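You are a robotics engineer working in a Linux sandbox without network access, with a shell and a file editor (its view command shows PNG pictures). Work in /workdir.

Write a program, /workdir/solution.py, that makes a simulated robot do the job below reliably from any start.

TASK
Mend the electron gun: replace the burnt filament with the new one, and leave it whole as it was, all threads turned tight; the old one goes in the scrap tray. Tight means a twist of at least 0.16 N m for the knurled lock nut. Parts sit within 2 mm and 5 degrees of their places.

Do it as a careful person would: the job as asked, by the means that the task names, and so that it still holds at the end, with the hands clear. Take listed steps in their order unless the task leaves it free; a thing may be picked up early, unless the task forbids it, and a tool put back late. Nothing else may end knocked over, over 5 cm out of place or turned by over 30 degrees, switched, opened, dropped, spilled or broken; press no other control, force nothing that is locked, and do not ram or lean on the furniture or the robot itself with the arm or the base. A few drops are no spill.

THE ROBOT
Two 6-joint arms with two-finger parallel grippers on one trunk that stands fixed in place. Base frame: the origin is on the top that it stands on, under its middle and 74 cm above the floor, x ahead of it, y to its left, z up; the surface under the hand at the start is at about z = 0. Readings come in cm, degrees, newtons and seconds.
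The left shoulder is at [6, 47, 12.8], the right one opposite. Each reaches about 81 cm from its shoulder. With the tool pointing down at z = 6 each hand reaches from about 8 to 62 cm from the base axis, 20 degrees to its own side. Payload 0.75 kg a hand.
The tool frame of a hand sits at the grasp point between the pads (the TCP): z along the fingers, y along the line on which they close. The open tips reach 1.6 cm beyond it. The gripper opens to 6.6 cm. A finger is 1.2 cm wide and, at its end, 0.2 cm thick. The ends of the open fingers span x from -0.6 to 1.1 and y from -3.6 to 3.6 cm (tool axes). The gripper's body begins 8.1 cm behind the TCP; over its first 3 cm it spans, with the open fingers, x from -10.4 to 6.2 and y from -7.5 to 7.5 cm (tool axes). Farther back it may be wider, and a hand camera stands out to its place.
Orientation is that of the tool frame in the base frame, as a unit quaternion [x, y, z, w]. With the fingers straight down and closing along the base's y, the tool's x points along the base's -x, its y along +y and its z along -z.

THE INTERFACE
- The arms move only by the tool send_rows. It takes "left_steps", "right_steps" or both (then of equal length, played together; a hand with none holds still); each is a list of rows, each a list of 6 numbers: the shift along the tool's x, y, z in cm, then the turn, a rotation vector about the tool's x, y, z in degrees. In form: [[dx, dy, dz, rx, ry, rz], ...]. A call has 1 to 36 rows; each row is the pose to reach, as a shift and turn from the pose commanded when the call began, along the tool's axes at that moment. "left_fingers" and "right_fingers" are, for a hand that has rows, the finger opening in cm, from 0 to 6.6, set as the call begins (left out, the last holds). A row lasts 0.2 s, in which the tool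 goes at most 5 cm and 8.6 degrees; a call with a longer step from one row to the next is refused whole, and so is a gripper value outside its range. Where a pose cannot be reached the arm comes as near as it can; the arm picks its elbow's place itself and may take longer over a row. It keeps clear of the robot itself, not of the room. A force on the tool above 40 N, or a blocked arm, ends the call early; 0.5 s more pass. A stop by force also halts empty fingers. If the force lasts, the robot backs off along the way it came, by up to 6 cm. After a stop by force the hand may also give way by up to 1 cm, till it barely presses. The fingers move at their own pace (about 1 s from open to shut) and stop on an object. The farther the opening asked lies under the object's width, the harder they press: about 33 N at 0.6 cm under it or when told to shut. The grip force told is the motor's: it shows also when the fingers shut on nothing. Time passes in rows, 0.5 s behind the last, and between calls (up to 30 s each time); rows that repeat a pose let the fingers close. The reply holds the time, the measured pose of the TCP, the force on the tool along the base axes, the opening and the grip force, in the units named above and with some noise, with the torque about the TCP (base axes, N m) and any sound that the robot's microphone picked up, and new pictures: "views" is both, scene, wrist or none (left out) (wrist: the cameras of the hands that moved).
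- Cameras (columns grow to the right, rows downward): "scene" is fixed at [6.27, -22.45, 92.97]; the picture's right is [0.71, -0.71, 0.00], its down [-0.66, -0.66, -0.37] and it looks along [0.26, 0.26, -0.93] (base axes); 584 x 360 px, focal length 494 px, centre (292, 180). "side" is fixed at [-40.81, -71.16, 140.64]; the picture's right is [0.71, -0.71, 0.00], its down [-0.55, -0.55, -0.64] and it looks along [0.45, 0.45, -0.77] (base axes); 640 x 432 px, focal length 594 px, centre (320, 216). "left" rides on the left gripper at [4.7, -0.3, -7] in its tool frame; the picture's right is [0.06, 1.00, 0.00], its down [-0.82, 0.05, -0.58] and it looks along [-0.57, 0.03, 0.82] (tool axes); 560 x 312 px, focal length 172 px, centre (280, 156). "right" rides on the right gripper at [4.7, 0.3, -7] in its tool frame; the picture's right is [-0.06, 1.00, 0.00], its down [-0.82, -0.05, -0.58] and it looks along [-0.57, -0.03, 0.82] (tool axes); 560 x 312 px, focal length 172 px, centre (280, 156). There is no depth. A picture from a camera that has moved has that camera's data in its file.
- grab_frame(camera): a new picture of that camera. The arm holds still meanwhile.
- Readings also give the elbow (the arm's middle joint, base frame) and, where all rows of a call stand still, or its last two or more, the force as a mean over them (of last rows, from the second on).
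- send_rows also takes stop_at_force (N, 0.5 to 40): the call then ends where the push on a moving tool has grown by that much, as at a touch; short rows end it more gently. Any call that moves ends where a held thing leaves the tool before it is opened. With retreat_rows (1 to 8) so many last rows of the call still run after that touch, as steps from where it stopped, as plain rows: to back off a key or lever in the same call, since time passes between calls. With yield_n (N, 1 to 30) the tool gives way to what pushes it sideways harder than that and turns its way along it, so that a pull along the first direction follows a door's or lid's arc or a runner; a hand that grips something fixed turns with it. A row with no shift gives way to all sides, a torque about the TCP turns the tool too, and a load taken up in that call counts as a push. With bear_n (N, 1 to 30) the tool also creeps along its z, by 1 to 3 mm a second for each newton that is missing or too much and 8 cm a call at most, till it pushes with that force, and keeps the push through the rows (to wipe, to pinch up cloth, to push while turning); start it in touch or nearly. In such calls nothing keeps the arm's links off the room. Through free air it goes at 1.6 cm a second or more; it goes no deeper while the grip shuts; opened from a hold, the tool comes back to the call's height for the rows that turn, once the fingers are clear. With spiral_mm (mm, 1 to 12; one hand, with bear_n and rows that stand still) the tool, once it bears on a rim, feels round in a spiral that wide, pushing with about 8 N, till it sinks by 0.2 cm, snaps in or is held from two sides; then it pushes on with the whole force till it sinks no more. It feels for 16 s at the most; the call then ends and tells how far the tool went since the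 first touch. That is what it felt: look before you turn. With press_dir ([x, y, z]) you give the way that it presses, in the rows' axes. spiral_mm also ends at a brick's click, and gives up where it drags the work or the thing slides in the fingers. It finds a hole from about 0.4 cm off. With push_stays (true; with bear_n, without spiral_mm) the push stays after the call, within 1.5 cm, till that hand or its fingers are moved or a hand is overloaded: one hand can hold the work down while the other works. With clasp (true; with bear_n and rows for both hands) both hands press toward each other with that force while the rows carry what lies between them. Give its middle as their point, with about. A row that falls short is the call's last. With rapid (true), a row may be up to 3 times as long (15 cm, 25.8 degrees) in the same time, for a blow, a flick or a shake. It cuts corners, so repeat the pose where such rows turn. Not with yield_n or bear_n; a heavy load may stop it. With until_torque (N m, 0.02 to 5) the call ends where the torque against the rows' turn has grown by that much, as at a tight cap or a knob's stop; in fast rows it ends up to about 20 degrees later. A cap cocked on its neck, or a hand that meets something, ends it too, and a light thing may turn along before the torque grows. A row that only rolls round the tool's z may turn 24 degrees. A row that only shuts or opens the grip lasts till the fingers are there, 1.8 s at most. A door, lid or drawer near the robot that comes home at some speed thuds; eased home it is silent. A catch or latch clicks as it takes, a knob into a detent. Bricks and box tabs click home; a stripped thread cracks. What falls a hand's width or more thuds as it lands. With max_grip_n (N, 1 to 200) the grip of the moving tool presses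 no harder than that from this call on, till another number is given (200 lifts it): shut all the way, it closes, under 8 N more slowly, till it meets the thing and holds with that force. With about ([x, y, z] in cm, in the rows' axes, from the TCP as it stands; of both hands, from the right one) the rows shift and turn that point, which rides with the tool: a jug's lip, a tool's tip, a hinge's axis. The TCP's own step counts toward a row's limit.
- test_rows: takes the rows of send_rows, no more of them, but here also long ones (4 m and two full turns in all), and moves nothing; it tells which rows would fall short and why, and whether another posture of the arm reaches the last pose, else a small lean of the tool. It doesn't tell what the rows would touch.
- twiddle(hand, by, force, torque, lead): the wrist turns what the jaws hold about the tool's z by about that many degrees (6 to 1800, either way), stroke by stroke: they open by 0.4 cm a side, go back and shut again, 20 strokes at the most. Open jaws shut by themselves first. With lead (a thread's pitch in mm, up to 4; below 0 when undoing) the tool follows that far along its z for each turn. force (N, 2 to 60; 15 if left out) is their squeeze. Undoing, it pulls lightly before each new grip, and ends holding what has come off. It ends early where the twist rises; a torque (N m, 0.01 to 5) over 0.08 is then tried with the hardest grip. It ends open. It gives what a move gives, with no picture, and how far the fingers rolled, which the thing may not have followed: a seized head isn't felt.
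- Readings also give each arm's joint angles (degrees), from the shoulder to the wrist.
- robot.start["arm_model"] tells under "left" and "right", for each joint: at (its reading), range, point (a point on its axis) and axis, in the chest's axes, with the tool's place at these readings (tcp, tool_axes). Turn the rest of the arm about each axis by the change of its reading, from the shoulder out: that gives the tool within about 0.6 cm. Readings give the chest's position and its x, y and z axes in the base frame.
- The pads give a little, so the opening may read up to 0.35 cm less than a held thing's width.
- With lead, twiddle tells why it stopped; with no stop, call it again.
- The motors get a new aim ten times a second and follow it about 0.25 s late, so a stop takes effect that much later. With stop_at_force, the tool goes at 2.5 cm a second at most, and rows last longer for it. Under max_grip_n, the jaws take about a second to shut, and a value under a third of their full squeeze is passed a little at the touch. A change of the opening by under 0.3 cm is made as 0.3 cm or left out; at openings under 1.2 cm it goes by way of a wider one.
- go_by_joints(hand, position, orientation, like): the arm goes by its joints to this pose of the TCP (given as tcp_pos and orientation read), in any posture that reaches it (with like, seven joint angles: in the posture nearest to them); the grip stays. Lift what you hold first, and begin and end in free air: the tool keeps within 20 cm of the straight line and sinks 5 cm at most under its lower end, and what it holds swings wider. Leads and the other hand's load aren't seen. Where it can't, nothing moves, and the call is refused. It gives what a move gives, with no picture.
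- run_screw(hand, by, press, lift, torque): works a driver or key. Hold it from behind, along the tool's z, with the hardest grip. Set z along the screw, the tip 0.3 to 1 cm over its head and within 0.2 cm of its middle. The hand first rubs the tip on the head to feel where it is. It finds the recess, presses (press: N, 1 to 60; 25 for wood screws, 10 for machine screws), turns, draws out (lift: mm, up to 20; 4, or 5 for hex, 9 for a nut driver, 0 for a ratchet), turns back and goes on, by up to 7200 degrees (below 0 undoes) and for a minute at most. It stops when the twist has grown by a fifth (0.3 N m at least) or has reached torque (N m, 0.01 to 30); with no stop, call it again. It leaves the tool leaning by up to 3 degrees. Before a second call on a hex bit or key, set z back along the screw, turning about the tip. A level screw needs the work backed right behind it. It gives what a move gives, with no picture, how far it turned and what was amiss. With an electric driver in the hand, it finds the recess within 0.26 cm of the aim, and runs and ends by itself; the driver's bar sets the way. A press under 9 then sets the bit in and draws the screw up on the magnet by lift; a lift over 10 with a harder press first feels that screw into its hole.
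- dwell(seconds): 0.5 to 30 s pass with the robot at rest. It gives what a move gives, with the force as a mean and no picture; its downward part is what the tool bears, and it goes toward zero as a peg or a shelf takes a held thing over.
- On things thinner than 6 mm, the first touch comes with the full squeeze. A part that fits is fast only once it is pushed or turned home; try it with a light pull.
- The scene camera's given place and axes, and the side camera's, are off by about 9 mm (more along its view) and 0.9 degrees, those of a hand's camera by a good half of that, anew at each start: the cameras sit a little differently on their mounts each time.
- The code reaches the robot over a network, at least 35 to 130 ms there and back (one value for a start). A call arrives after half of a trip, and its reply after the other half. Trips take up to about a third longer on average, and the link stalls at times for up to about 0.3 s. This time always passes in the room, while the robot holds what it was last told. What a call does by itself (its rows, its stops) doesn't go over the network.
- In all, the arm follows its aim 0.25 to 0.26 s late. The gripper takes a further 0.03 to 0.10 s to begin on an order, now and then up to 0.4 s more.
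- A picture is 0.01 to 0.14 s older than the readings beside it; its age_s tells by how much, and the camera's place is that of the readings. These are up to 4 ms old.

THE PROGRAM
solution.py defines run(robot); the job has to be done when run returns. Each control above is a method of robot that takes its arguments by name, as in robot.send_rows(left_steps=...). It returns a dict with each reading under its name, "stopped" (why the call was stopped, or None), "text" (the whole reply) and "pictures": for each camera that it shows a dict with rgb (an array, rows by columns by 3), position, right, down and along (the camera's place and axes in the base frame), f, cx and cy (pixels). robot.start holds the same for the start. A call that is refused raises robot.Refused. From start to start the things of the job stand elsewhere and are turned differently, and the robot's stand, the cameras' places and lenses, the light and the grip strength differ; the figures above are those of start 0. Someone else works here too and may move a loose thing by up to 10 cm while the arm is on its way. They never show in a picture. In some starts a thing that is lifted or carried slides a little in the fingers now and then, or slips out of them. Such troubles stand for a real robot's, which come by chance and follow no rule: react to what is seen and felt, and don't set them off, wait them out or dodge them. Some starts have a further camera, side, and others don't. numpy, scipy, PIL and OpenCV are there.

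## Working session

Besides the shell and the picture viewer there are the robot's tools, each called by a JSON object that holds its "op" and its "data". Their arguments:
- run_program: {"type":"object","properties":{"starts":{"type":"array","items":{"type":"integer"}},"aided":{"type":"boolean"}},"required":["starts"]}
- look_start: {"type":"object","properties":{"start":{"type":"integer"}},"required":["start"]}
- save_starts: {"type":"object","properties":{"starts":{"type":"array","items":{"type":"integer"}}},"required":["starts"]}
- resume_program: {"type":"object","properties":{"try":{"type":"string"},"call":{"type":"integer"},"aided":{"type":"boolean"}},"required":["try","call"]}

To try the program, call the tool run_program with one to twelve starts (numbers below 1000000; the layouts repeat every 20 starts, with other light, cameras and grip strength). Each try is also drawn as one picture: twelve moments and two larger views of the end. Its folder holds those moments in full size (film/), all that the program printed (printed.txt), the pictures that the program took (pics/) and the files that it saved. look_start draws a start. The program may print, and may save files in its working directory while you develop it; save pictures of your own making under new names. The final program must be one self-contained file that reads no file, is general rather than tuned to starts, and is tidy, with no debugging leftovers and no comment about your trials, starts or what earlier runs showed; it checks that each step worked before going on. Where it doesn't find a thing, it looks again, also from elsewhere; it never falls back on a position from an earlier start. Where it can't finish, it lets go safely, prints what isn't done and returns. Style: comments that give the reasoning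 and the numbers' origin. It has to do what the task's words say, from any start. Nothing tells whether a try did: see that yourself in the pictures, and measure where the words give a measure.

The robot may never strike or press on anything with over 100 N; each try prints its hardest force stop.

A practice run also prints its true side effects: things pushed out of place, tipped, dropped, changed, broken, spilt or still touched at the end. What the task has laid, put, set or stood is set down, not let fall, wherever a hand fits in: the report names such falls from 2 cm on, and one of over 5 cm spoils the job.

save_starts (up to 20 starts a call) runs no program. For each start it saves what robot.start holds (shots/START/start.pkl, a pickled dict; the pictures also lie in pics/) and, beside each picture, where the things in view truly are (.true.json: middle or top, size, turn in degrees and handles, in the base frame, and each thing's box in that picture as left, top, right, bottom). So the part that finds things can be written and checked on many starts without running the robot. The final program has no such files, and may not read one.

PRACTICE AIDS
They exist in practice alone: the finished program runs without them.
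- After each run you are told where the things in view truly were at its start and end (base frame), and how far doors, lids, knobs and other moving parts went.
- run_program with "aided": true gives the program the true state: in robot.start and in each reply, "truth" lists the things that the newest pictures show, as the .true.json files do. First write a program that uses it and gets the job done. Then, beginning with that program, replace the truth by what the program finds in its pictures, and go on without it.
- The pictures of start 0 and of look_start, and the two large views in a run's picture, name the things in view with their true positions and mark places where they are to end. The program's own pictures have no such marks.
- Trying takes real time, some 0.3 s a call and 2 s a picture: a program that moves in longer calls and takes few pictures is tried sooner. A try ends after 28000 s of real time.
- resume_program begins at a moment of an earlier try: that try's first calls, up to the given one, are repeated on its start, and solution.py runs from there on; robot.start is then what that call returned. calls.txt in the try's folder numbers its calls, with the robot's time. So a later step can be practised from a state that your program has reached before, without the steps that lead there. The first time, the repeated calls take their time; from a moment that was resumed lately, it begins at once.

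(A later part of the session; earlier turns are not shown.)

```bash
cd /workdir; cat dev/c_view.py dev/d_shape.py dev/e_parts.py
```

```text
# ------------------------------------------------------------------ pictures

def camera_axes(picture):
    return Rotation.from_matrix(np.array([picture[k] for k in ("right", "down", "along")]).T).as_matrix()


def behind(solids, points, eye):
    """Which points the cylinders (radius, from, to) about the z axis hide from the eye."""
    way, hidden = eye - points, np.zeros(len(points), bool)
    nearest = -(points[:, :2] * way[:, :2]).sum(1) / np.maximum((way[:, :2] ** 2).sum(1), 1e-9)
    for radius, low, high in solids:
        ends = np.sort((np.array([low, high]) - points[:, 2:]) / way[:, 2:], axis=1)
        start = np.maximum(ends[:, 0], 0.01)
        passing = points + np.clip(nearest, start, ends[:, 1])[:, None] * way
        hidden |= (ends[:, 1] > start) & (np.linalg.norm(passing[:, :2], axis=1) < radius + 0.01)
    return hidden


class View:
    """A picture with the place and axes of its camera."""

    def __init__(self, picture):
        rgb = np.asarray(picture["rgb"], np.float32)[..., :3]
        # Most of the middle tones are the grey mat, so their median tells the colour cast.
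        middle = rgb[np.abs(rgb.mean(2) - 90) < 58][::7]
        self.rgb = rgb / np.median(middle / middle.mean(1, keepdims=True), axis=0)
        self.smooth = cv2.GaussianBlur(self.rgb, (0, 0), 0.5)
        self.f = picture["f"]
        self.centre = np.array([picture["cx"], picture["cy"]]) - 0.5    # pixels count from their middles
        self.place, self.axes = np.array(picture["position"], float), camera_axes(picture)
        self.blocks = []        # (pose, solids) of what is known to stand in the way

    def project(self, points):
        local = (np.asarray(points) - self.place) @ self.axes
        return local[..., :2] / np.maximum(local[..., 2:], 1e-3) * self.f + self.centre

    def ray(self, pixels):
        flat = (np.asarray(pixels, float) - self.centre) / self.f
        return unit(np.concatenate([flat, np.ones(flat.shape[:-1] + (1,))], -1) @ self.axes.T)

    def on_level(self, pixels, z):
        """Where the pixels' rays meet the height z."""
        rays = self.ray(pixels)
        return self.place + rays * (z - self.place[2]) / np.minimum(rays[..., 2:], -1e-3)

    def scale(self, point):
        """Pixels to the centimetre at a point."""
        return self.f / ((np.asarray(point) - self.place) @ self.axes[:, 2])

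    def inside(self, pixels, margin=0):
        height, width = self.rgb.shape[:2]
        return ((pixels >= margin) & (pixels <= np.array([width, height]) - 1 - margin)).all(-1)

    def sample(self, pixels, image=None):
        """The picture's values between its pixels; `pixels` is a table of (column, row)."""
        return cv2.remap(self.smooth if image is None else image, np.asarray(pixels, np.float32), None,
                         cv2.INTER_LINEAR, borderMode=cv2.BORDER_REPLICATE)

    def shows(self, points):
        shows = self.inside(self.project(points), 3) & ((points - self.place) @ self.axes[:, 2] > 1)
        for pose, solids in self.blocks:
            shows &= ~behind(solids, (points - pose.p) @ pose.R, (self.place - pose.p) @ pose.R)
        return shows


class HandView(View):
    """A hand camera's picture; its place follows the arm's calibration."""

    def __init__(self, picture, arm):
        super().__init__(picture)
        self.arm = arm
        # The picture tells the hand's turn most finely. Its place is the TCP's reading, as for moves.
        self.q = arm.ik(arm.fk(arm.q)[0], self.axes @ arm.mount[1].T, arm.q)
        self.width = arm.width
        self.update()

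    def update(self):
        arm = self.arm
        self.tcp, self.tool = arm.fk(self.q + arm.offset)
        self.place = self.tcp + self.tool @ (arm.mount[0] + arm.mount_error[:3])
        self.axes = self.tool @ turn(arm.mount_error[3:]) @ arm.mount[1]

    def shows(self, points):
        """Also leaves out what lies behind the fingers, judged where a ray passes their tips."""
        eye, local = (self.place - self.tcp) @ self.tool, (points - self.tcp) @ self.tool
        share = np.minimum(1, (TIP + 0.2 - eye[2]) / np.maximum(local[..., 2:] - eye[2], 1e-3))
        x, y, _ = np.moveaxis(eye + share * (local - eye), -1, 0)
        y = np.abs(y) - self.width / 2
        return super().shows(points) & ((y < -0.08) | (x > 0.9 + 0.15 * y))


def patches(mask, least=4):
    """The pixels (column, row) of each connected patch of a mask."""
    labels, _ = ndimage.label(mask)
    for k, box in enumerate(ndimage.find_objects(labels)):
        rows, columns = np.nonzero(labels[box] == k + 1)
        if len(rows) >= least:
            yield np.c_[columns + box[1].start, rows + box[0].start]


def colour_mask(view, name):
    """The pixels of a colour. The ratios leave room for the cameras' casts."""
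    r, g, b = view.smooth.transpose(2, 0, 1)
    mat, glare = np.percentile(view.smooth.mean(2), 45), (r > 225) & (r > 1.2 * b)
    return {"red": (r > 60) & (r > 1.55 * g) & (r > 1.5 * b) & (g < 1.35 * b + 10),
            "copper": (r > 90) & (r > 1.15 * g) & (g > 1.12 * b) & (r > 1.45 * b) | glare,
            "brass": (r > 70) & (g > 0.6 * r) & (g < 1.15 * r) & (b < 0.68 * g),
            "brown": (r > 1.1 * mat) & (r > 1.1 * b) & (r < 1.5 * b) & (r > g) & (g > b),
            "bright": (np.minimum(r, b) > min(1.45 * mat + 25, 190))}[name]


def bright_spots(view):
    """Middles and areas of the small bright patches that have an even, dark ground all round."""
    grey = view.rgb.min(2).astype(np.float32)
    ground = cv2.morphologyEx(cv2.GaussianBlur(grey, (0, 0), 1), cv2.MORPH_OPEN, np.ones((27, 27)))
    found = []
    for pixels in patches(grey > 1.35 * ground + 30, 10):
        low, high = pixels.min(0) - 4, pixels.max(0) + 5
        if len(pixels) > 600 or not view.inside(np.array([low, high])).all():
            continue
        window = grey[low[1]:high[1], low[0]:high[0]]
        core = np.zeros(window.shape, bool)
        core[tuple((pixels - low).T[::-1])] = True
        near = ndimage.binary_dilation(core, iterations=2)
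        ring = window[ndimage.binary_dilation(near) & ~near]
        dark, bright = np.median(ring), np.median(window[core])
        if np.abs(np.percentile(ring, [4, 96]) - dark).max() > 0.3 * (bright - dark):
            continue
        share = np.clip((window - dark) / (bright - dark) / 0.6 - 0.2, 0, 1) * near
        found.append([*(low + ndimage.center_of_mass(share)[::-1]), share.sum()])
    return np.array(found).reshape(-1, 3)



# ------------------------------------------------------------------ fitting turned parts to pictures

def circle(count):
    angle = (np.arange(count) + 0.5) * 2 * np.pi / count
    return np.c_[np.cos(angle), np.sin(angle), np.zeros(count)]


class Fit:
    """A part's pose: the middle of its underside and its axes, and how well the pictures agree.

    The swell is the number of pixels by which glare makes the part seem larger. The support is the
    share of its outline that lies on edges; the evidence also counts how long that outline is.
    """

    def __init__(self, p, R=np.eye(3), swell=0.0, support=0.0):
        self.p, self.R, self.swell, self.support = np.array(p, float), R, swell, support
        self.evidence = 0.0

    @property
    def tilt(self):
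        return np.degrees(np.arccos(np.clip(self.R[2, 2], -1, 1)))

    @property
    def yaw(self):
        return np.degrees(np.arctan2(self.R[1, 0], self.R[0, 0]))

    def place(self, points):
        return self.p + np.asarray(points) @ self.R.T

    def moved(self, change, frame=np.eye(3)):
        return Fit(self.p + frame @ change[:3], turn(frame @ change[3:6]) @ self.R, self.swell + change[6])

    def within(self, p, R):
        """This pose as seen from the frame (p, R)."""
        return Fit((self.p - p) @ R, R.T @ self.R, self.swell, self.support)

    def carried(self, p, R):
        """This pose, given in the frame (p, R), as seen from the base."""
        return Fit(p + R @ self.p, R @ self.R, self.swell, self.support)


def best(fits):
    return max(fits, key=lambda fit: fit.support)


class Shape:
    """What shows of a turned part.

    solids: the cylinders (radius, from, to) that hide things.
    rims: its edges (radius, height) or (radius, height, x); a hole has a radius below zero.
    wires: dark strokes (from, to) that stand out against the first solid's top.
    """

    def __init__(self, solids, rims, wires=()):
        self.solids = solids
        points, along = [], []
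        for radius, height, *x in rims:
            ring = circle(int(26 * abs(radius)) + 10)
            points.append(abs(radius) * ring + [sum(x), 0, height])
            along.append(np.sign(radius) * np.cross(UP, ring))
        count = sum(map(len, points))
        for start, end in np.array(wires, float):
            points.append(np.linspace(start, end, 11)[1:-1])
            along.append(np.tile(unit(end - start), (9, 1)))
        self.points, self.along = np.vstack(points), np.vstack(along)
        self.wire = np.arange(len(self.points)) >= count

    def hidden(self, eye):
        points, way = self.points, eye - self.points
        radius, _, top = self.solids[0]
        ground = points + (top - points[:, 2:]) / way[:, 2:] * way
        faint = (np.linalg.norm(ground[:, :2], axis=1) > radius - 0.15) | (eye[2] < top)
        return behind(self.solids, points, eye) | self.wire & faint

    def outline(self, view, fit):
        """Which points show, their pixels and the outward normals of their edges."""
        points = fit.place(self.points)
        which = np.flatnonzero(view.shows(points) & ~self.hidden((view.place - fit.p) @ fit.R))
        pixels = view.project(points[which])
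        along = view.project(points[which] + 0.01 * self.along[which] @ fit.R.T) - pixels
        return which, pixels, unit(along[:, ::-1] * [-1, 1] + 1e-9)

    def fit(self, views, start, spread, frame=np.eye(3), guess=None, reaches=(4, 3, 2, 1.5, 1.5)):
        """Draw the outline onto the nearest edges in the pictures, beginning at `guess`.

        `spread` tells how far the pose may be from `start` along and about the axes of `frame`,
        and how much it may swell.
        """
        spread, change, hits = np.maximum(spread, 1e-3), np.zeros(7), np.zeros(1)
        if guess is not None:
            change[:6] = np.r_[(guess.p - start.p) @ frame, angles(guess.R @ start.R.T) @ frame]
        for reach in reaches:
            fit, found = start.moved(change, frame), []
            nudged = [start.moved(change + 0.01 * step, frame) for step in np.eye(7)[:6]]
            for view in views:
                which, pixels, normals = self.outline(view, fit)
                if len(which) < 8:
                    continue
                rim = ~self.wire[which]
                slopes = [((view.project(n.place(self.points[which])) - pixels) * normals).sum(1) / 0.01
                          for n in nudged]
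                miss, sure = find_edges(view, pixels + fit.swell * normals * rim[:, None], normals, reach, rim)
                found.append(np.c_[np.array(slopes).T, rim, miss, sure])
            if not found:
                break
            found = np.vstack(found)
            rows, miss, sure, step = found[:, :7], found[:, 7], found[:, 8], np.zeros(7)
            for _ in range(4):
                # Neighbouring points err alike, so each counts as if it were off by 0.6 pixels.
                weighted = rows.T * sure / (1 + ((miss - rows @ step) / (0.3 * reach)) ** 2) ** 2 / 0.6 ** 2
                step = np.linalg.solve(weighted @ rows + np.diag(spread ** -2.0),
                                       weighted @ miss - change / spread ** 2)
            change += step
            hits = (np.abs(miss - rows @ step) < 0.6) * sure
        fit = start.moved(change, frame)
        fit.support, fit.evidence = hits.mean(), np.sum(hits - 0.4)
        return fit

    def slide(self, view, start, reach):
        """The pose within `reach` cm, at the same height, whose rims lie best on edges."""
        which, pixels, normals = self.outline(view, start)
        rim = ~self.wire[which]
        if rim.sum() < 8:
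            return start
        middle = start.place(self.points[which]).mean(0)
        count = int(reach * view.scale(middle) / 1.2) + 1
        shifts = 1.2 * (np.indices((2 * count + 1,) * 2).reshape(2, -1).T[:, None] - count)
        outer, inner = (view.sample(shifts + pixels[rim] + side * normals[rim]) for side in (1, -1))
        slope = np.linalg.norm(outer - inner, axis=2)
        score = (slope / (slope + 40)).mean(1)
        way = view.on_level(view.project(middle) + shifts[np.argmax(score), 0], middle[2]) - middle
        return Fit(start.p + way, start.R, start.swell, score.max())

    def spin(self, views, start):
        """Turn the pose about its axis till the wires lie on the darkest strokes."""
        spins = np.arange(-90, 90, 3)
        shifts = 0.7 * (np.indices((5, 5)).reshape(2, -1).T[:, None] - 2)
        score = np.zeros(len(spins))
        for view in views:
            dark = cv2.morphologyEx(view.smooth.mean(2), cv2.MORPH_BLACKHAT, np.ones((5, 5)))
            for k, spin in enumerate(spins):
                which, pixels, _ = self.outline(view, Fit(start.p, start.R @ turn(UP * spin)))
                if self.wire[which].any():
                    score[k] += np.sqrt(view.sample(shifts + pixels[self.wire[which]], dark)).sum(1).max()
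        return Fit(start.p, start.R @ turn(UP * spins[np.argmax(score)]), start.swell)


def find_edges(view, pixels, normals, reach, rim):
    """How far along each normal the nearest edge (or dark stroke, if not `rim`) lies, and how sure it is."""
    steps = np.arange(-np.ceil(reach * 4) - 8, np.ceil(reach * 4) + 9) / 4
    profile = view.sample(pixels[:, None] + steps[:, None] * normals[:, None])
    grey = profile.mean(2)
    response = np.where(rim[:, None], np.linalg.norm(profile[:, 9:-5] - profile[:, 5:-9], axis=2),
                        2 * (np.minimum(grey[:, :-14], grey[:, 14:]) - grey[:, 7:-7]))
    steps, inner = steps[8:-8], response[:, 1:-1]
    peaks = inner * ((inner >= response[:, :-2]) & (inner >= response[:, 2:]))
    chosen = np.argmax(peaks / (1 + (steps / reach) ** 2), axis=1)
    height = peaks[np.arange(len(chosen)), chosen]
    # The middle of a peak's upper part is steadier than its very top.
    share = (np.maximum(inner - 0.6 * height[:, None], 0) + 1e-9) * (np.abs(steps - steps[chosen, None]) < 1.1)
    return (share * steps).sum(1) / share.sum(1), np.clip((height - 4) / 10, 0, 1)

# ------------------------------------------------------------------ the parts of the gun

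class Part(Shape):
    """A loose part. Heights are those of its underside, in cm.

    width: across the wall that the fingers take; waist: the height of that wall's middle;
    grip: the TCP's height over the underside; seat: where it sits on the gun;
    mouth: where it first meets what guides it there; foot: how far its pins reach below it.
    """

    def __init__(self, name, colour, width, grip, seat, mouth, solids, rims, wires=(), foot=0.0, waist=None):
        super().__init__(solids, rims, wires)
        self.plain = Shape(solids, rims)
        self.name, self.colour, self.width, self.grip = name, colour, width, grip
        self.seat, self.mouth, self.foot = seat, mouth, foot
        self.radius, _, self.face = solids[0]
        self.waist = waist or self.face / 2
        self.height = self.points[:, 2].max()
        self.hull = np.vstack([self.points, [PIN_X, 0, -foot], [-PIN_X, 0, -foot]])

    def middle(self, fit):
        return fit.place(UP * self.waist)

    def span(self, fit):
        """The heights of its lowest and its highest point."""
        z = fit.place(self.hull)[:, 2]
        return z.min(), z.max()

    def resting(self, xy, floor, R):
        """The pose with these axes in which it touches a floor, with its middle over xy."""
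        return Fit(at(xy - self.waist * R[:2, 2], floor - (self.hull @ R[2]).min()), R)

    def grip_point(self, fit, R=DOWN):
        """Where the TCP goes to take the part. If it has toppled, the fingertips pass its middle by 5 mm."""
        return self.middle(fit) - R[:, 2] * (self.grip - self.waist if fit.tilt < TOPPLED else TIP - 0.5)


POST_TOP = 7.22
PIN, PIN_X = 0.8, 0.5       # the filament's pins: their length and their distance from its axis
FALLEN = np.degrees(np.arctan2(PIN, 1.21))     # its tilt when it lies on both pins and its rim
TOPPLED = 45                # beyond this tilt a part counts as lying on its side or on its head
WIRES = [((x, 0, 0.8), (x, 0, 1.4)) for x in (PIN_X, -PIN_X)] + [((x, 0, 1.4), (0, 0, 2.17)) for x in (PIN_X, -PIN_X)]
DISC = dict(width=2.6, grip=1.75, seat=POST_TOP, mouth=POST_TOP + PIN, solids=[(1.29, 0, 0.8)],
            rims=[(1.29, 0.8), (1.29, 0)], wires=WIRES, foot=PIN)

DUST_CAP = Part("dust cap", "red", 4.7, 1.9, 8.22, 9.4, [(2.36, 0, 1.97)], [(2.36, 1.97), (2.36, 0.03), (-2.17, 0)])
NUT = Part("lock nut", "brass", 5.4, 1.9, 6.42, 8.0, [(2.7, 0, 1.77)],
           [(2.7, 1.77), (-2.03, 1.77), (2.7, 0.05), (-2.3, 0)])
GRID_CAP = Part("grid cap", "bright", 4.0, 2.4, POST_TOP, 8.95, [(2.0, 0, 2.03), (2.22, 0, 0.42)],
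                [(2.0, 2.03), (2.22, 0.42), (-0.08, 2.43), (2.18, 0), (-1.78, 0)], waist=1.3)
COLLAR = Part("centring collar", "brass", 3.4, 1.9, POST_TOP, 8.05, [(1.68, 0, 1.17), (1.08, 1.17, 1.5)],
              [(1.68, 1.17), (1.08, 1.5), (-0.86, 1.5), (1.68, 0), (-1.38, 0)])
SPACER = Part("copper spacer", "copper", 3.4, 1.7, 8.42, 8.75, [(1.68, 0, 0.52)],
              [(1.68, 0.52), (-1.22, 0.52), (1.68, 0), (-1.22, 0)])
# The spacer rides on the collar and is as wide, so the fingers take both at once.
PAIR = Part("collar with its spacer", "copper", 3.4, 1.9, POST_TOP, 8.05, [(1.68, 0, 1.68)],
            [(1.68, 1.68), (-1.22, 1.68), (1.68, 0)])
OLD = Part("burnt filament", "brown", **DISC)
NEW = Part("new filament", "bright", **DISC)
POST = Shape([(2.17, -2, 0)], [(2.17, 0), (-0.235, 0, PIN_X), (-0.235, 0, -PIN_X)])
```

```bash
cd /workdir; cat dev/f_calib.py dev/g_room.py dev/k_run.py dev/y_dbg.py dev/log.py
```

```text
# ------------------------------------------------------------------ the gun as a calibration target

SCREWS = np.array([[-3.8, -5.2], [-3.8, 5.2], [3.8, 5.2], [3.8, -5.2]])   # on the gun's plate
SCREW_Z, SCREW_RADIUS = 1.2, 0.48
CAP_TOP = 10.32


class Survey:
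    """Fits the gun's place, the joints' offsets and the cameras' mounts to the plate's screws."""

    # Spread of an arm's unknowns: six joint offsets (degrees), the mount's shift (cm) and turn,
    # and the shoulder's shift.
    SPREAD = np.array([2.0] * 6 + [0.4] * 3 + [0.5] * 3 + [0.5] * 3)

    def __init__(self, xy):
        self.xy, self.yaw = np.array(xy[:2], float), 0.0
        self.sights = []        # (view, which screws, their pixels)
        self.caps = []          # (view, pixel of the middle of the dust cap's upper rim)
        self.cap = np.zeros(2)  # how far the cap sits off the gun's axis
        self.touches = []       # (arm, joint readings) with the fingertips on the cap

    def screws(self):
        return at(self.xy, 0) + np.c_[SCREWS, [SCREW_Z] * 4] @ turn(UP * self.yaw).T

    def candidates(self, view):
        """The bright spots that are as large as a screw's head, and where they lie."""
        spots = bright_spots(view)
        points = view.on_level(spots[:, :2], SCREW_Z)
        slant = np.abs(view.ray(spots[:, :2])[:, 2]) / (view.ray(spots[:, :2]) @ view.axes[:, 2])
        size = np.sqrt(spots[:, 2] / np.pi / slant) / view.scale(points) / SCREW_RADIUS
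        good = (size > 0.75) & (size < 1.45) & (np.linalg.norm(points[:, :2] - self.xy, axis=1) < 13)
        return spots[good, :2], points[good, :2]

    def recognise(self, view):
        """Match the screws in a picture whose camera may still be 2 cm and 6 degrees off."""
        pixels, points = self.candidates(view)
        first, match = not self.sights, None
        for count in (4, 3):
            for spots in itertools.permutations(range(len(points)), count):
                for which in itertools.combinations(range(4), count):
                    seen, model = points[list(spots)] @ [1, 1j], SCREWS[list(which)] @ [1, 1j]
                    a, b = seen - seen.mean(), model - model.mean()
                    spin = np.vdot(b, a) / np.vdot(b, b)
                    middle = seen.mean() - spin * model.mean()
                    yaw = np.angle(spin, deg=True)
                    # The plate looks the same after half a turn: keep to one of the two.
                    if abs(wrap(yaw - self.yaw)) > (90 if first else 15) or not 0.8 < abs(spin) < 1.25:
                        continue
                    off, miss = abs(middle - self.xy @ [1, 1j]), np.abs(a - spin * b).max()
                    cost = miss + 0.05 * off + 0.3 * (4 - count)
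                    if miss < 0.55 and off < 4.5 and (match is None or cost < match[0]):
                        match = cost, np.array(which), pixels[list(spots)], middle, yaw
        if match is None:
            return False
        _, which, pixels, middle, yaw = match
        if first:
            self.xy, self.yaw = np.array([middle.real, middle.imag]), yaw
        self.sights.append((view, which, pixels))
        return True

    def match(self, view, gate):
        """Take the screws that lie within `gate` cm of where they are expected."""
        pixels, points = self.candidates(view)
        if len(points) == 0:
            return False
        apart = np.linalg.norm(self.screws()[:, None, :2] - points, axis=2)
        which = np.flatnonzero(apart.min(1) < gate)
        if len(which):
            self.sights.append((view, which, pixels[apart.argmin(1)[which]]))
        return len(which) > 0

    def match_cap(self, view):
        """The cap stands at the height of the work, so it pins the fit down where that matters."""
        start = Fit(at(self.xy + self.cap, DUST_CAP.seat))
        if view.shows(start.place(DUST_CAP.points)).mean() > 0.6:
            fit = DUST_CAP.fit([view], start, [0.5, 0.5, 0.1, 0, 0, 0, 0.3], guess=DUST_CAP.slide(view, start, 0.6))
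            if fit.support > 0.5:
                self.caps.append((view, view.project(fit.place(UP * DUST_CAP.face))))

    def fit(self):
        """Solve for all unknowns; returns each screw sighting's miss in pixels."""
        arms = list(dict.fromkeys(view.arm for view, _, _ in self.sights))
        views = set(sight[0] for sight in self.sights + self.caps)

        def misses(x):
            self.xy, self.yaw, self.cap = x[:2].copy(), x[2], x[3:5].copy()
            for arm, own in zip(arms, x[5:].reshape(-1, 15)):
                arm.offset, arm.mount_error, arm.base = np.split(own.copy(), [6, 12])
            for view in views:
                view.update()
            screws, cap = self.screws(), at(self.xy + self.cap, DUST_CAP.seat + DUST_CAP.face)
            out = [(view.project(screws[which]) - pixels).ravel() / 0.2 for view, which, pixels in self.sights]
            out += [(view.project(cap) - pixel) / 0.2 for view, pixel in self.caps]
            for arm, q in self.touches:
                p, R = arm.fk(q + arm.offset)
                out.append([(p[2] + TIP * R[2, 2] - CAP_TOP) / 0.02])
            return np.concatenate(out + [self.cap / 0.08, (x[5:].reshape(-1, 15) / self.SPREAD).ravel()])

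        x = np.concatenate([self.xy, [self.yaw], self.cap] + [np.r_[a.offset, a.mount_error, a.base] for a in arms])
        x = least_squares(misses, x, loss="soft_l1", f_scale=2.0, max_nfev=25, ftol=1e-4).x
        count = sum(len(which) for _, which, _ in self.sights)
        return 0.2 * np.linalg.norm(misses(x)[:2 * count].reshape(-1, 2), axis=1)


def find_dust_cap(view):
    """The red cap: a red patch of its size with dark mat round it, unlike those on the leaflet."""
    grey, found = view.rgb.min(2).astype(np.float32), []
    for pixels in patches(ndimage.binary_opening(colour_mask(view, "red")), 25):
        point = view.on_level(pixels.mean(0), CAP_TOP - 0.6)
        radius = np.sqrt(len(pixels) / np.pi) / view.scale(point)
        if not 1.7 < radius < 3.3 or np.linalg.norm(point[:2]) > 60:
            continue
        ring = view.project(at(point, 0) + 9.5 * circle(48))
        paper = np.mean(view.sample(ring[None], grey)) / view.rgb[pixels[:, 1], pixels[:, 0], 0].mean()
        found.append((paper, *point[:2]))
    return np.array(min(found)[1:]) if found else None



# ------------------------------------------------------------------ the bench

PLATE_TOP, TRAY_FLOOR, TRAY_RIM = 1.0, 0.4, 2.6
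GUN_RADIUS = 2.9        # of the ribbed insulator


class Room:
    """Where a hand has room: clear of the gun, of the camera's pole and of the leaflet."""

    CORNER = np.array([-20, -60])   # of a map with cells of 1 cm

    def __init__(self, scene, gun):
        self.gun = gun
        # The parts that lie on the gun, or may, with the heights that they reach.
        self.stack = {part: part.seat + part.height for part in (OLD, COLLAR, GRID_CAP, NUT, DUST_CAP)}
        # The scene camera errs by up to 2 cm; the gun, whose place is known by now, tells by how much.
        seen = find_dust_cap(scene)
        self.scene_error = at(seen - gun, 0) if seen is not None and self.from_gun(seen) < 5 else np.zeros(3)
        scene.place = scene.place - self.scene_error
        # Paper is what is bright and over 9 cm wide, with its prints (under 200 cm2). So is the bare table.
        paper = cv2.dilate(colour_mask(scene, "bright").astype(np.uint8), np.ones((3, 3)))
        for pixels in patches(paper == 0, 1):
            paper[pixels[:, 1], pixels[:, 0]] = len(pixels) < 200 * scene.scale(at(gun, 0)) ** 2
        cells = np.dstack([*np.indices((110, 120)), np.zeros((110, 120))]) + at(self.CORNER, 0)
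        paper = cv2.morphologyEx(scene.sample(scene.project(cells), paper), cv2.MORPH_OPEN, np.ones((9, 9))) > 0
        self.to_paper = ndimage.distance_transform_edt(~paper) - ndimage.distance_transform_edt(paper)

    @property
    def top(self):
        return max([POST_TOP, *self.stack.values()]) + 0.1

    def from_paper(self, points):
        cells = (np.atleast_2d(points)[:, :2] - self.CORNER).T
        return ndimage.map_coordinates(self.to_paper, cells, order=1, mode="nearest")

    def from_gun(self, points):
        return np.linalg.norm(np.asarray(points)[..., :2] - self.gun, axis=-1)

    def crowding(self, p, R, opening):
        """By how much the hand comes nearer than 1 cm to anything tall (sum of squares)."""
        # The fingers are wedges; the body's outline is rounded off at its corners.
        hand = [(x * (0.6 + 0.12 * h), y * (opening / 2 + 0.2 + 0.37 * h), TIP - h)
                for h in (0, 2, 4, 6) for x in (-1, 1) for y in (-1, 1)]
        hand += [(5.5, y, -6) for y in (-1.5, 1.5)]     # the camera
        hand += [(x, side * y, -8.1) for x, y in ((6.2, 3), (2.5, 7.5), (-4, 7.5), (-10.4, 4)) for side in (-1, 0, 1)]
        points = p + np.array(hand) @ R.T
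        z = points[:, 2]
        gaps = [np.maximum(self.from_gun(points) - GUN_RADIUS, z - self.top + 0.5),
                np.linalg.norm(points[:, :2], axis=1) - np.where(z < 4, 5.5, 2.0),
                self.from_paper(points) + 0.3 * z]      # the leaflet leans back by 20 degrees
        return np.sum(np.maximum(1 - np.array(gaps), 0) ** 2)

    def hides(self, xy, eye):
        """The share of a small part at xy that the gun hides from a camera."""
        points = at(xy - self.gun, 1.5) + 1.3 * circle(8)
        return behind([(GUN_RADIUS, 0, self.top)], points, eye - at(self.gun, 0)).mean()

    def sightings(self, view, part):
        """The places where a patch of the part's colour and size shows, the likeliest first."""
        z, found = part.foot + part.face, []
        mask = colour_mask(view, part.colour)
        if part.colour in ("bright", "brown"):
            mask = ndimage.binary_opening(ndimage.binary_closing(mask), iterations=2)
        for pixels in patches(mask, 15):
            points = view.on_level(pixels, z)[:, :2].astype(np.float32)
            xy, radius = cv2.minEnclosingCircle(points)
            size, roundness = radius / part.radius, cv2.contourArea(cv2.convexHull(points)) / (np.pi * radius ** 2)
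            if (0.65 < size < 1.6 and roundness > 0.45 and self.from_paper(xy)[0] > 0
                    and self.from_gun(xy) > GUN_RADIUS + 0.5 and 7 < np.linalg.norm(xy) < 60):
                found.append((abs(np.log(size / 1.05)) + 1 - roundness, xy))
        return [np.array(xy) for _, xy in sorted(found)]


def clutter(views, points):
    """The share of the points at which no picture shows bare mat (of those that show at all)."""
    shown, bare = np.zeros((2, len(points)), bool)
    for view in views:
        high, low = view.smooth.max(2), view.smooth.min(2)
        thing = (colour_mask(view, "bright") | (high - low > 0.25 * high + 12)).astype(np.uint8)
        shows = view.shows(points)
        shown |= shows
        bare |= shows & (view.sample(view.project(points)[None], thing)[0] == 0)
    return np.sum(shown & ~bare) / max(shown.sum(), 1)


def find_tray(view):
    """The middle of the yellow tray (12 by 8.5 cm), or of as much of it as shows."""
    found = []
    for pixels in patches(ndimage.binary_closing(colour_mask(view, "brass"), iterations=2), 150):
        xy, sides, _ = cv2.minAreaRect(view.on_level(pixels, TRAY_RIM - 0.5)[:, :2].astype(np.float32))
        misfit = abs(max(sides) - 12) + abs(min(sides) - 8.5)
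        if misfit < 7 and max(sides) > 7.5 and np.linalg.norm(xy) < 65:
            found.append((misfit, *xy))
    return np.array(min(found)[1:]) if found else None


def locate(part, views, xy, floors, reach):
    """The pose of a part that stands within `reach` cm of xy, on one of the floors.

    A white disc's outline hardly tells its tilt, so the poses in which it can rest come first:
    upright or, for a filament, fallen onto its rim. Any other has to fit clearly better.
    """
    rests = [np.eye(3)] + [turn(UP * yaw) @ turn([FALLEN, 0, 0]) for yaw in range(0, 360, 30) if part.foot]
    fits = []
    for floor, R in itertools.product(floors, rests):
        start = part.resting(xy, floor, R)
        stands, slid = start.tilt < 1, part.slide(views[-1], start, reach)
        for fit in (slid, start) if stands else (slid,):
            fit = part.plain.fit(views, fit, [0.5, 0.5, 0.2, 0, 0, 15, 0.3])
            if part.foot:
                fit = part.spin(views, fit) if stands else fit
                fit = part.fit(views, fit, [0.2, 0.2, 0.1, 0, 0, 10, 0.2])
            fits.append(fit)
    fits.sort(key=lambda fit: -fit.support)
    free = best(part.fit(views, fit, [0.5, 0.5, 0.5, 12, 12, 10, 0.2]) for fit in fits[:4])
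    locate.log = [(round(f.tilt), float(round(f.support, 2))) for f in fits[:2] + [free]]  #D
    return free if free.support > fits[0].support + 0.15 else fits[0]


def tumbled(part, views, xy, floors, reach):
    """Fits of a part that has fallen and may lie any way up; its axis is tried in steps of about 22 degrees."""
    # The spacer is the same on its head, and it stays on the collar only while that is nearly upright.
    steepest, starts = {SPACER: 90, PAIR: 45}.get(part, 180), []
    for floor, tilt in itertools.product(floors, np.arange(22.5, steepest + 1, 22.5)):
        for yaw in np.linspace(0, 360, int(16 * np.sin(np.radians(tilt))) + 1, endpoint=False):
            start = part.resting(xy, floor, turn(UP * yaw) @ turn([tilt, 0, 0]))
            starts.append(part.plain.slide(views[-1], start, reach))
    rough = [part.plain.fit(views, start, [0.5, 0.5, 0.3, 10, 10, 10, 0.3], reaches=(4, 2))
             for start in sorted(starts, key=lambda fit: -fit.support)[:40]]
    fits = [part.fit(views, part.spin(views, fit) if part.foot else fit, [0.3, 0.3, 0.3, 8, 8, 8, 0.2])
            for fit in sorted(rough, key=lambda fit: -fit.evidence)[:8]]
    return [fit for fit in fits if fit.tilt < steepest + 10]


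def likeliest(part, views, fits, floor):
    """Of the fits that are well supported, in colour and not sunk into the floor, the one with most evidence."""
    fits = [fit for fit in fits
            if fit.support > 0.45 and part.span(fit)[0] > floor - 0.35 and has_colour(part, views, fit)]
    return max(fits, key=lambda fit: fit.evidence, default=None)


def has_colour(part, views, fit):
    """Glare can wash a colour out, so a very good fit will do instead; only the two filaments are shaped alike."""
    shares = []
    for view in views:
        face = part.face * ((view.place - part.middle(fit)) @ fit.R[:, 2] > 0)
        ring = view.project(fit.place(circle(24) * 0.88 * part.radius + UP * face))
        shares.append(view.sample(ring[None], colour_mask(view, part.colour).astype(np.uint8)).mean())
    return max(shares) > 0.4 or fit.support > 0.75 and not part.foot


def run(robot):
    robot = Logged(robot)  #D
    job = Job(robot)
    # The gun comes apart from the top down, and goes together in the reverse order.
    steps = [("measure the gun's place", job.calibrate)]
    steps += [(f"take off the {part.name}", job.remove, part) for part in (DUST_CAP, NUT, GRID_CAP, COLLAR)]
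    steps += [("put the burnt filament in the scrap tray", job.discard)]
    steps += [(f"fit the {part.name}", job.mount, part) for part in UNDER]
    for count, (_, step, *arguments) in enumerate(steps):
        try:
            note('==', steps[count][0])  #D
            job.persist(step, *arguments)
        except Trouble as trouble:
            job.withdraw(trouble)
            print(f"Stopped, as {trouble}. Not done: {'; '.join(name for name, *_ in steps[count:])}.")
            return
    job.withdraw(None)
    robot.grab_frame(camera='scene')  #D
    print("The gun is mended.")

ROBOT=[None]; _old_init=Job.__init__
def _init(s,robot): ROBOT[0]=robot; ROBOT.append(s); _old_init(s,robot)
Job.__init__=_init
def _f(a):
    if isinstance(a,(float,np.floating)): return '%.2f'%a
    if isinstance(a,np.ndarray): return '['+' '.join('%.2f'%v for v in a.ravel())+']'
    return str(a)
_NF=open('notes.txt','w')
def note(*a):
    print('%d:'%ROBOT[0].n,*map(_f,a),file=_NF,flush=True)
    if a[0]=='calib':
        j=ROBOT[1]; pickle.dump(dict(xy=j.survey.xy,yaw=j.survey.yaw,arms={A.side:(A.offset,A.mount_error,A.base) for A in(j.left,j.right)}),open('state.pkl','wb'))
def trail(arm,z): return ' '.join('%.2f/%.2f/%.1f'%(a-z,b,c) for a,b,c in arm.log)
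def tag(t): ROBOT[0].tag=t
def T(job,part):
    out=['%s %s y%s t%s;'%(t['name'].split()[-1],t['centre'],t.get('yaw'),t.get('tilt')) for t in ROBOT[0].truth.values() if t['name'].split()[-1] in('cap','nut','collar','spacer','filament') and abs(t['centre'][2])>4]
    if out: note('  T',*out)

def _snap():
    if len(ROBOT)<2 or not hasattr(ROBOT[1],'resting'): return None
    j=ROBOT[1]; d={k:v for k,v in j.__dict__.items() if k not in('robot','survey')}
    import io; b=io.BytesIO(); P=pickle.Pickler(b)
    def pid(o):
        if isinstance(o,Part): return ('part',o.name)
        if isinstance(o,Logged): return ('robot',)
        if isinstance(o,(Arm,Room,Fit)): return None
    names={id(v):k for k,v in globals().items() if isinstance(v,Shape)}
    def enc(o):
        if id(o) in names: return ('$g',names[id(o)])
        if isinstance(o,Arm): return ('$a',o.side)
        if isinstance(o,Fit): return ('$f',o.__dict__)
        if isinstance(o,Room): return ('$r',{k:(v.astype('f2') if k=='to_paper' else enc(v)) for k,v in o.__dict__.items()})
        if isinstance(o,dict): return ('$d',[(enc(k),enc(v)) for k,v in o.items()])
        if isinstance(o,(list,set,tuple)): return ('$'+type(o).__name__,[enc(v) for v in o])
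        return ('$',o)
    return dict(job=enc(d),arms={A.side:{k:v for k,v in A.__dict__.items() if k not in('robot','reply')} for A in(j.left,j.right)},sv=j.survey and (j.survey.xy,j.survey.yaw))
Logged.snap=staticmethod(_snap)
def resume(robot,run,n,root=None):
    snaps=load_log(f'/workdir/runs/{run}/snap.pkl'); st=[s for k,s in snaps if k==n][0]
    now=robot.start; robot.start=pickle.load(open(f'/workdir/runs/{root or run}/log.pkl','rb'))[2]
    j=Job(robot); robot.n=n
    for A in (j.left,j.right): A.__dict__.update(st['arms'][A.side])
    def dec(o):
        t,v=o
        if t=='$g': return globals()[v]
        if t=='$a': return getattr(j,v)
        if t=='$f': f=Fit.__new__(Fit); f.__dict__.update(v); return f
        if t=='$r': r=Room.__new__(Room); r.__dict__.update({k:(x.astype(float) if k=='to_paper' else dec(x)) for k,x in v.items()}); return r
        if t=='$d': return {dec(k):dec(x) for k,x in v}
        if t=='$': return v
        return dict(list=list,set=set,tuple=tuple)[t[1:]](dec(x) for x in v)
    j.__dict__.update(dec(st['job'])); j.survey=Survey(st['sv'][0]); j.survey.yaw=st['sv'][1]
    return j

def capoff(view,nut):
    n,c=(P.fit([view],Fit(at(nut.p,P.seat)),[0.3,0.3,0.05,0,0,0,0.3]).within(view.tcp,view.tool).p for P in (NUT,GRID_CAP))
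    return 10*(c-n)[:2]
import pickle, time as _time
class Logged:
    def __init__(s, robot):
        s._r=robot; s.start=robot.start; s.Refused=robot.Refused; s.f=open('log.pkl','wb'); s.g=open('snap.pkl','wb'); s.n=0; s.tag=''; s.truth={}
        pickle.dump(('start',{},robot.start,''),s.f); s.f.flush()
    def __getattr__(s,name):
        fn=getattr(s._r,name)
        def call(**kw):
            pickle.dump((s.n,s.snap()),s.g); s.g.flush()
            rep=fn(**kw); s.n+=1
            if name=='grab_frame': s.truth={t['name']:t for t in rep.get('truth',[])}
            pickle.dump((name,kw,rep,s.tag),s.f); s.f.flush()
            return rep
        return call
def load_log(path):
    out=[]
    with open(path,'rb') as f:
        while True:
            try: out.append(pickle.load(f))
            except EOFError: return out
```

```bash
cd /workdir; sed -n 1,340p dev/h_job.py
```

```text
# ------------------------------------------------------------------ the job

TURNS, THREAD = 4, 0.4  # the nut's travel on its thread, in turns and in cm
SWING = 135             # the wrist turns this far either way; after 270 degrees a new grip centres the hand anew
CAPTURE = 0.07          # a bore finds what it goes over from this far off
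UNDER = {NEW: POST, COLLAR: NEW, GRID_CAP: COLLAR, NUT: GRID_CAP, DUST_CAP: GRID_CAP}     # what each goes over


def next_offset(caught):
    """Where to aim, relative to the sighted place, after a part has caught at these offsets."""
    spots = 0.025 * (np.indices((29, 29)).reshape(2, -1).T - 14)

    def near(offset, reach):
        return np.exp(-((spots - offset) ** 2).sum(1) / (2 * reach ** 2))

    odds = near(0, 0.1)         # the sighting errs by about 1 mm
    for offset in caught:
        odds = odds * (1 - 0.65 * near(offset, CAPTURE))
    return max(spots, key=lambda spot: odds @ near(spot, CAPTURE))


def settled(fit, z):
    """A pose that is nearly upright at the height z, made exactly so: glare puts fits up to 3 mm off in height."""
    if fit.tilt < 8 and abs(fit.p[2] - z) < 0.35:
        return Fit(at(fit.p, z), turn(UP * fit.yaw), fit.swell)
    return fit


def askew(fit, R):
    """A cost: a part that leans is best taken along the line that it fell about, leaning to the camera."""
    lean = fit.R[:, 2] @ R
    return 40 * lean[1] ** 2 - lean[0]


class Job:
    def __init__(self, robot):
        self.robot = robot
        self.right, self.left = Arm(robot, "right"), Arm(robot, "left")
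        self.room = self.survey = None
        self.places = {}        # where each part that is off the gun was last put or seen
        self.held = None        # (arm, part, its pose in the tool's frame)
        self.sound = None       # the part that was last seen to sit right on the gun
        self.resting = set()
        self.drift = np.zeros(2)    # how far the dust cap has ended from where it was aimed

    # -------------------------------------------------------------- getting about

    def holds(self, arm):
        return self.held is not None and self.held[0] is arm

    def rise(self, arm, z):
        """Up to a height; where the arm's reach or the camera's pole is in the way, aslant."""
        p, R = arm.pose
        outward = at(p, 0) * max(0, 12 / np.linalg.norm(p[:2]) - 1) * 2
        if z > p[2]:
            arm.move(arm.reachable(at(p + outward, z), R))

    def rest(self, arm):
        """Send an arm to its own side, out of the other's way and out of the scene camera's."""
        if arm not in self.resting:
            here = arm.pose[0]
            if here[2] < 16:
                self.rise(arm, 17)
            arm.move([22, -38 * arm.sign, 25], upright(0))
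            self.resting.add(arm)

    def use(self, arm):
        self.rest(self.left if arm is self.right else self.right)
        self.resting.discard(arm)

    def travel(self, arm, p, R, fingers=None):
        """Go to a pose: over the gun if the way passes it, over the loose things (4 cm) if it is far."""
        self.use(arm)
        here = arm.pose[0]
        far = np.linalg.norm((p - here)[:2]) > 9
        passes_gun = self.room.from_gun(np.linspace(here, p, 30)).min() < 10
        hanging = TIP
        if self.holds(arm):
            hanging, fingers = self.held[1].grip + self.held[1].foot, None
        if far or passes_gun:
            level = (self.room.top if passes_gun else 4) + hanging + (1.7 if far else 1.0)
            if here[2] < level - 0.4:
                self.rise(arm, level)
            if p[2] < level - 0.4:
                arm.move(arm.reachable(at(p, level), R), R, fingers=fingers)
        arm.move(p, R, fingers=fingers)

    def look_from(self, arm, p, R):
        """A picture from a pose, or from as near it as the arm reaches."""
        self.travel(arm, arm.reachable(p, R), R, OPEN)
        return self.look(arm)

    def arm_for(self, xy, liked=None):
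        """The liked arm if the place is well within its reach, else the nearer one."""
        def distance(arm):
            return np.linalg.norm(xy[:2] - arm.points[1, :2])

        return liked if liked and distance(liked) < 55 else min((self.right, self.left), key=distance)

    def best_yaw(self, arm, p, opening, cost=lambda R: 0.0):
        """The turn of the upright hand at p that has most room, shows most and costs least."""
        options = []
        for yaw in np.arange(-180, 180, 10):
            R = upright(yaw)
            q = arm.solve(p, R, arm.zero)
            if q is not None and abs(q[5]) < 160:
                hidden = self.room.hides(p[:2], p + R @ arm.mount[0])
                options.append((self.room.crowding(p, R, opening) + 3 * hidden + cost(R) + (yaw / 300) ** 2, yaw))
        if not options:
            raise Trouble(f"the {arm.side} arm cannot reach {np.round(p, 1)}")
        return min(options)[1]

    # -------------------------------------------------------------- calibration

    def find_gun(self):
        xy = find_dust_cap(self.scene())
        if xy is None and "side" in self.robot.start["pictures"]:
            xy = find_dust_cap(View(self.robot.grab_frame(camera="side")["pictures"]["side"]))
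        for x, y in itertools.product((25, 15), (-8, 5)):
            if xy is None:
                self.use(self.right)
                self.right.move([x, y, 25], upright(0))
                xy = find_dust_cap(self.right.look())
        if xy is None:
            raise Trouble("the gun was not found")
        return xy

    def calibrate(self):
        """Find the gun, and learn from it where the hands and their cameras truly are."""
        self.room = None
        self.survey = survey = Survey(self.find_gun())
        # Shifts from the gun's foot, and turns about z, y and x. The turns tell the camera's
        # mount from the joints; the first poses stay high, as the arm may still be 2 cm off.
        poses = [((-1, 0, 19), 0, 0, 0), ((-2, 0, 15), 0, 0, 0), ((0, 0, 13.5), 60, 0, 0),
                 ((0, 0, 13), 125, 0, 0), ((0, 0, 14), 30, 0, -15), ((0, 0, 13), -85, 0, 0),
                 ((-1, 0, 15), 0, 15, 0), ((-3, 0, 14), 0, -15, 0), ((-1, -9, 13), 0, 0, 0),
                 ((-3, -11, 8), 0, 0, 0), ((-3, -10, 15), 0, 0, 0), ((2, 0, 13), 0, 0, 0)]
        for arm in (self.left, self.right):
            self.use(arm)
            arm.offset, arm.mount_error, arm.base = np.zeros(6), np.zeros(6), np.zeros(3)
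            seen = 0
            for shift, yaw, pitch, roll in poses:
                R = turn(UP * yaw * arm.sign) @ turn([0, pitch, 0]) @ turn([roll * arm.sign, 0, 0]) @ DOWN
                p = at(survey.xy, 0) + np.multiply(shift, [1, arm.sign, 1])
                if arm.solve(p, R) is None:
                    continue
                arm.move(p, R, fingers=OPEN)
                view = arm.look()
                if survey.match(view, 0.7) if seen >= 3 else survey.recognise(view):
                    seen += 1
                    if seen <= 4:
                        survey.fit()
            if seen < 6 or np.median(survey.fit()) > 0.6:
                raise Trouble(f"the {arm.side} hand's pictures do not fit the gun's plate")
            for view in [sight[0] for sight in survey.sights if sight[0].arm is arm]:
                survey.match_cap(view)
            survey.fit()
        # A light touch on the dust cap tells the height of the fingertips. It may shift the cap,
        # so it comes after all the pictures. The pictures tell that height to 4 mm.
        touch = at(survey.xy, CAP_TOP + TIP)
        for arm in (self.right, self.left):
            self.use(arm)
            arm.move(touch + UP * 3, upright(0), fingers=2.0)
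            for _ in range(3):
                arm.approach(touch, upright(0), above=1.3, tries=1)
                borne = arm.lower(touch[2] - 0.8)
                note('touch', arm.pose[0] - touch, borne, trail(arm, touch[2]))  #D
                if borne and arm.pose[0][2] < touch[2] + 0.5:
                    survey.touches.append((arm, arm.q.copy()))
                    break
            arm.move(touch + UP * 3, fingers=OPEN)
        survey.fit()
        misses = survey.fit()  #D
        for arm in (self.right, self.left):  #D
            note('calib', arm.side, len(survey.sights), len(survey.caps), np.median(misses), misses.max(), survey.xy, survey.cap, survey.yaw, arm.offset, arm.mount_error, arm.base)  #D
        self.room = Room(self.scene(), survey.xy)

    # -------------------------------------------------------------- looking

    def scene(self):
        for arm in (self.right, self.left):
            self.rest(arm)
        tag('scene')  #D
        view = View(self.robot.grab_frame(camera="scene")["pictures"]["scene"])
        if self.room:
            view.place -= self.room.scene_error
        return view

    def look(self, arm):
        view = arm.look()
        solids = [(GUN_RADIUS, PLATE_TOP, NUT.seat - 0.2), (2.1, PLATE_TOP, POST_TOP - 0.05)]
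        if GRID_CAP in self.room.stack:
            solids.append((GRID_CAP.radius - 0.15, GRID_CAP.seat, GRID_CAP.seat + GRID_CAP.face - 0.1))
        view.blocks.append((Fit(at(self.room.gun, 0)), solids))
        return view

    def on_gun(self, part, arm):
        """Look at the gun's top; the part's pose if it lies there, straight or not."""
        views, above = [], self.room.top + TIP + 1.0
        poses = [(-0.5, above, 0), (4.0, above, 0)]
        if part.foot:
            # The white disc shows against the white post only from low down, where it stands out over its rim.
            poses.insert(0, (-7.5, POST_TOP, 60 * arm.sign))
        for ahead, z, yaw in poses:
            R = upright(yaw)
            tag('gun ' + part.name)  #D
            views.append(self.look_from(arm, at(self.room.gun, z) - ahead * R[:, 0], R))
        floors = np.array([0, 0.6]) + part.seat - part.foot
        fit = locate(part, views, self.room.gun, floors, 0.6)
        if fit.support < 0.55:
            fit = best([fit, locate(part, views, self.room.gun, floors + 0.2, 1.5, leans=(15, 30))])
        note('on gun?', part.name, fit.p - at(self.room.gun, part.seat), fit.tilt, fit.yaw, fit.support, has_colour(part, views, fit), locate.log)  #D
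        if fit.support < 0.4 or not has_colour(part, views, fit):
            return None
        self.room.stack[part] = fit.place(part.points)[:, 2].max()
        self.places.pop(part, None)
        return fit

    def examine(self, arm, part, xy):
        """Look closely at a place; the part's pose and the pictures if it lies there."""
        R = upright(self.best_yaw(arm, at(xy, 6.5), OPEN))
        views = []
        for ahead, aside in ((3, -4), (3, 4), (-0.5, 0)):
            p = at(xy, 6.5) + R @ [-ahead, aside, 0]
            if self.room.from_gun(xy) < 15:
                p[2] = self.room.top + TIP + 1.0
            if aside == 0 or self.room.crowding(arm.reachable(p, R), R, OPEN) < 1:
                tag('examine ' + part.name)  #D
                views.append(self.look_from(arm, p, R))
        # The part may lie off the place; the patch of its colour tells by how much.
        near = [spot for view in views[::-1] for spot in self.room.sightings(view, part)
                if 1 < np.linalg.norm(spot - xy) < 4]
        fit = best(locate(part, views, spot, [0, PLATE_TOP], 1.5) for spot in [xy] + near[:1])
        note('examined', part.name, xy, fit.p, fit.tilt, fit.yaw, fit.support, has_colour(part, views, fit), locate.log)  #D
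        return (fit, views) if fit.support > 0.5 and has_colour(part, views, fit) else None

    def vantages(self):
        """Pictures of the whole bench: from the scene camera, then from both hands."""
        yield self.scene()
        for x, y, yaw in ((-6, -7, 0), (5, -14, 60), (-6, 8, 0), (5, 14, -60), (4, -2, 120), (-4, 3, -120)):
            p = at(self.room.gun + [x, y], 20)
            tag('vantage')  #D
            yield self.look_from(self.arm_for(p), p, upright(yaw))

    def candidates(self, part):
        if part in self.places:
            yield self.places.pop(part)
        for view in self.vantages():
            yield from [xy for xy in self.room.sightings(view, part)
                        if all(np.linalg.norm(xy - other) > 2.5 for other in self.places.values())][:3]

    def find(self, part, liked):
        """Search the bench for a part; gives the arm that is to take it, its pose and its pictures."""
        tried = []
        for xy in self.candidates(part):
            arm = self.arm_for(xy, liked)
            if any(np.linalg.norm(xy - other) < 1.2 for other in tried):
                continue
            tried.append(xy)
            try:
                found = self.examine(arm, part, xy)
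            except Trouble:     # a place that the hand cannot get to must not end the search
                self.rise(arm, 14)
                continue
            if found:
                self.places[part] = found[0].p[:2]
                self.room.stack.pop(part, None)
                return (arm, *found)
        self.room.stack.setdefault(part, self.room.top)     # the gun is to be looked at again, too
        raise Trouble(f"the {part.name} was not found")

    # -------------------------------------------------------------- taking

    def grasp(self, arm, part, fit, yaw):
        """Shut the fingers on a part, after a last look that it is still there."""
        R, opening = upright(yaw), part.width + 1.4
        bite = part.face + TIP - part.grip      # how far the fingertips pass the part's face
        self.travel(arm, part.grip_point(fit) + UP * (bite + part.height - part.face + 0.8), R, opening)
        tag('pre ' + part.name)  #D
        view = self.look(arm)
        before = fit.p  #D
        fit = best(part.fit([view], fit, [0.5, 0.5, 0.02, 0.5, 0.5, 5 * part.foot, 0.3], guess=guess)
                   for guess in (fit, part.slide(view, fit, 0.7)))
        note('pre', part.name, fit.p - before, fit.yaw, fit.support, 'yaw', yaw)  #D
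        if fit.support < 0.4:
            raise Trouble(f"the {part.name} is no longer where it was")
        goal = part.grip_point(fit)
        arm.approach(goal + UP * bite, R, within=0.05, tries=3)
        for _ in range(3):
            if arm.pose[0][2] > goal[2] + 0.15:
                arm.shift(UP * (goal[2] - arm.pose[0][2]))
        miss = arm.pose[0] - goal  #D
        if arm.pose[0][2] > goal[2] + 0.4 or not arm.shut(part.width):
            note('missed', miss, arm.width)  #D
            raise Trouble(f"the fingers missed the {part.name}")
        tag('shut ' + part.name)  #D
        view = self.look(arm)
        # The pads have centred the part between them; its height is still known.
        aside = (fit.place(UP * part.face / 2) - view.tcp) @ view.tool[:, 1]
        start = Fit(fit.p - aside * view.tool[:, 1], fit.R, fit.swell)
        fit = part.fit([view], start, [0.2, 0.1, 0.02, 0.5, 1.0, 5 * part.foot, 0.3], view.tool)
        self.held = arm, part, fit.within(view.tcp, view.tool)
        note('gripped', part.name, 'miss', miss, 'w', arm.width, 'in hand', self.held[2].p, angles(self.held[2].R @ DOWN), fit.swell, fit.support)  #D

    def lift(self, arm, z):
        """Straight up to a height, slowly enough not to drag along what the part sat on."""
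        p, R = arm.pose
        if z > p[2]:
            arm.move(arm.reachable(at(p, z), R), R, step=0.5)

    def check_hold(self, view):
        """Measure anew how the part lies in the fingers, as it may have slid."""
        arm, part, hold = self.held
        before = hold.carried(view.tcp, view.tool)
        fit = part.fit([view], before, [0.2, 0.1, 0.02, 0.3, 0.7, 5 * part.foot, 0.3], view.tool)
        if fit.support < 0.75 * hold.support or np.linalg.norm(fit.p - before.p) > 0.06:
            note('SLID?', (fit.p - before.p) @ view.tool, fit.support, hold.support)  #D
            guesses = [part.slide(view, before.moved(np.r_[0, 0, z, 0, tilt, 0, 0], view.tool), 0.6)
                       for z in (0, 0.4) for tilt in (0, -10, 10)]
            fit = best(part.fit([view], before, [0.4, 0.1, 0.4, 1, 8, 8 * part.foot, 0.12], view.tool, guess)
                       for guess in guesses)
        view.blocks.append((fit, [(part.radius + 0.35, -0.1, part.height)]))
        hold = fit.within(view.tcp, view.tool)
        note('hold', hold.p, angles(hold.R @ DOWN), hold.swell, hold.support)  #D
        self.held = arm, part, hold
        return hold

    def take_off(self, arm, part, fit):
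        """Lift a part off the gun."""
        # The nut is taken with the wrist wound up for a whole stroke.
        yaw = heading(arm.pose[1]) - SWING - arm.wound if part is NUT else 0
        if fit.tilt > 8:
            yaw = self.best_yaw(arm, part.grip_point(fit), part.width, lambda R: askew(fit, R))
        self.grasp(arm, part, settled(fit, part.seat), yaw)
        if part is NUT:
            self.unscrew()
        del self.room.stack[part]
        self.sound = None
```

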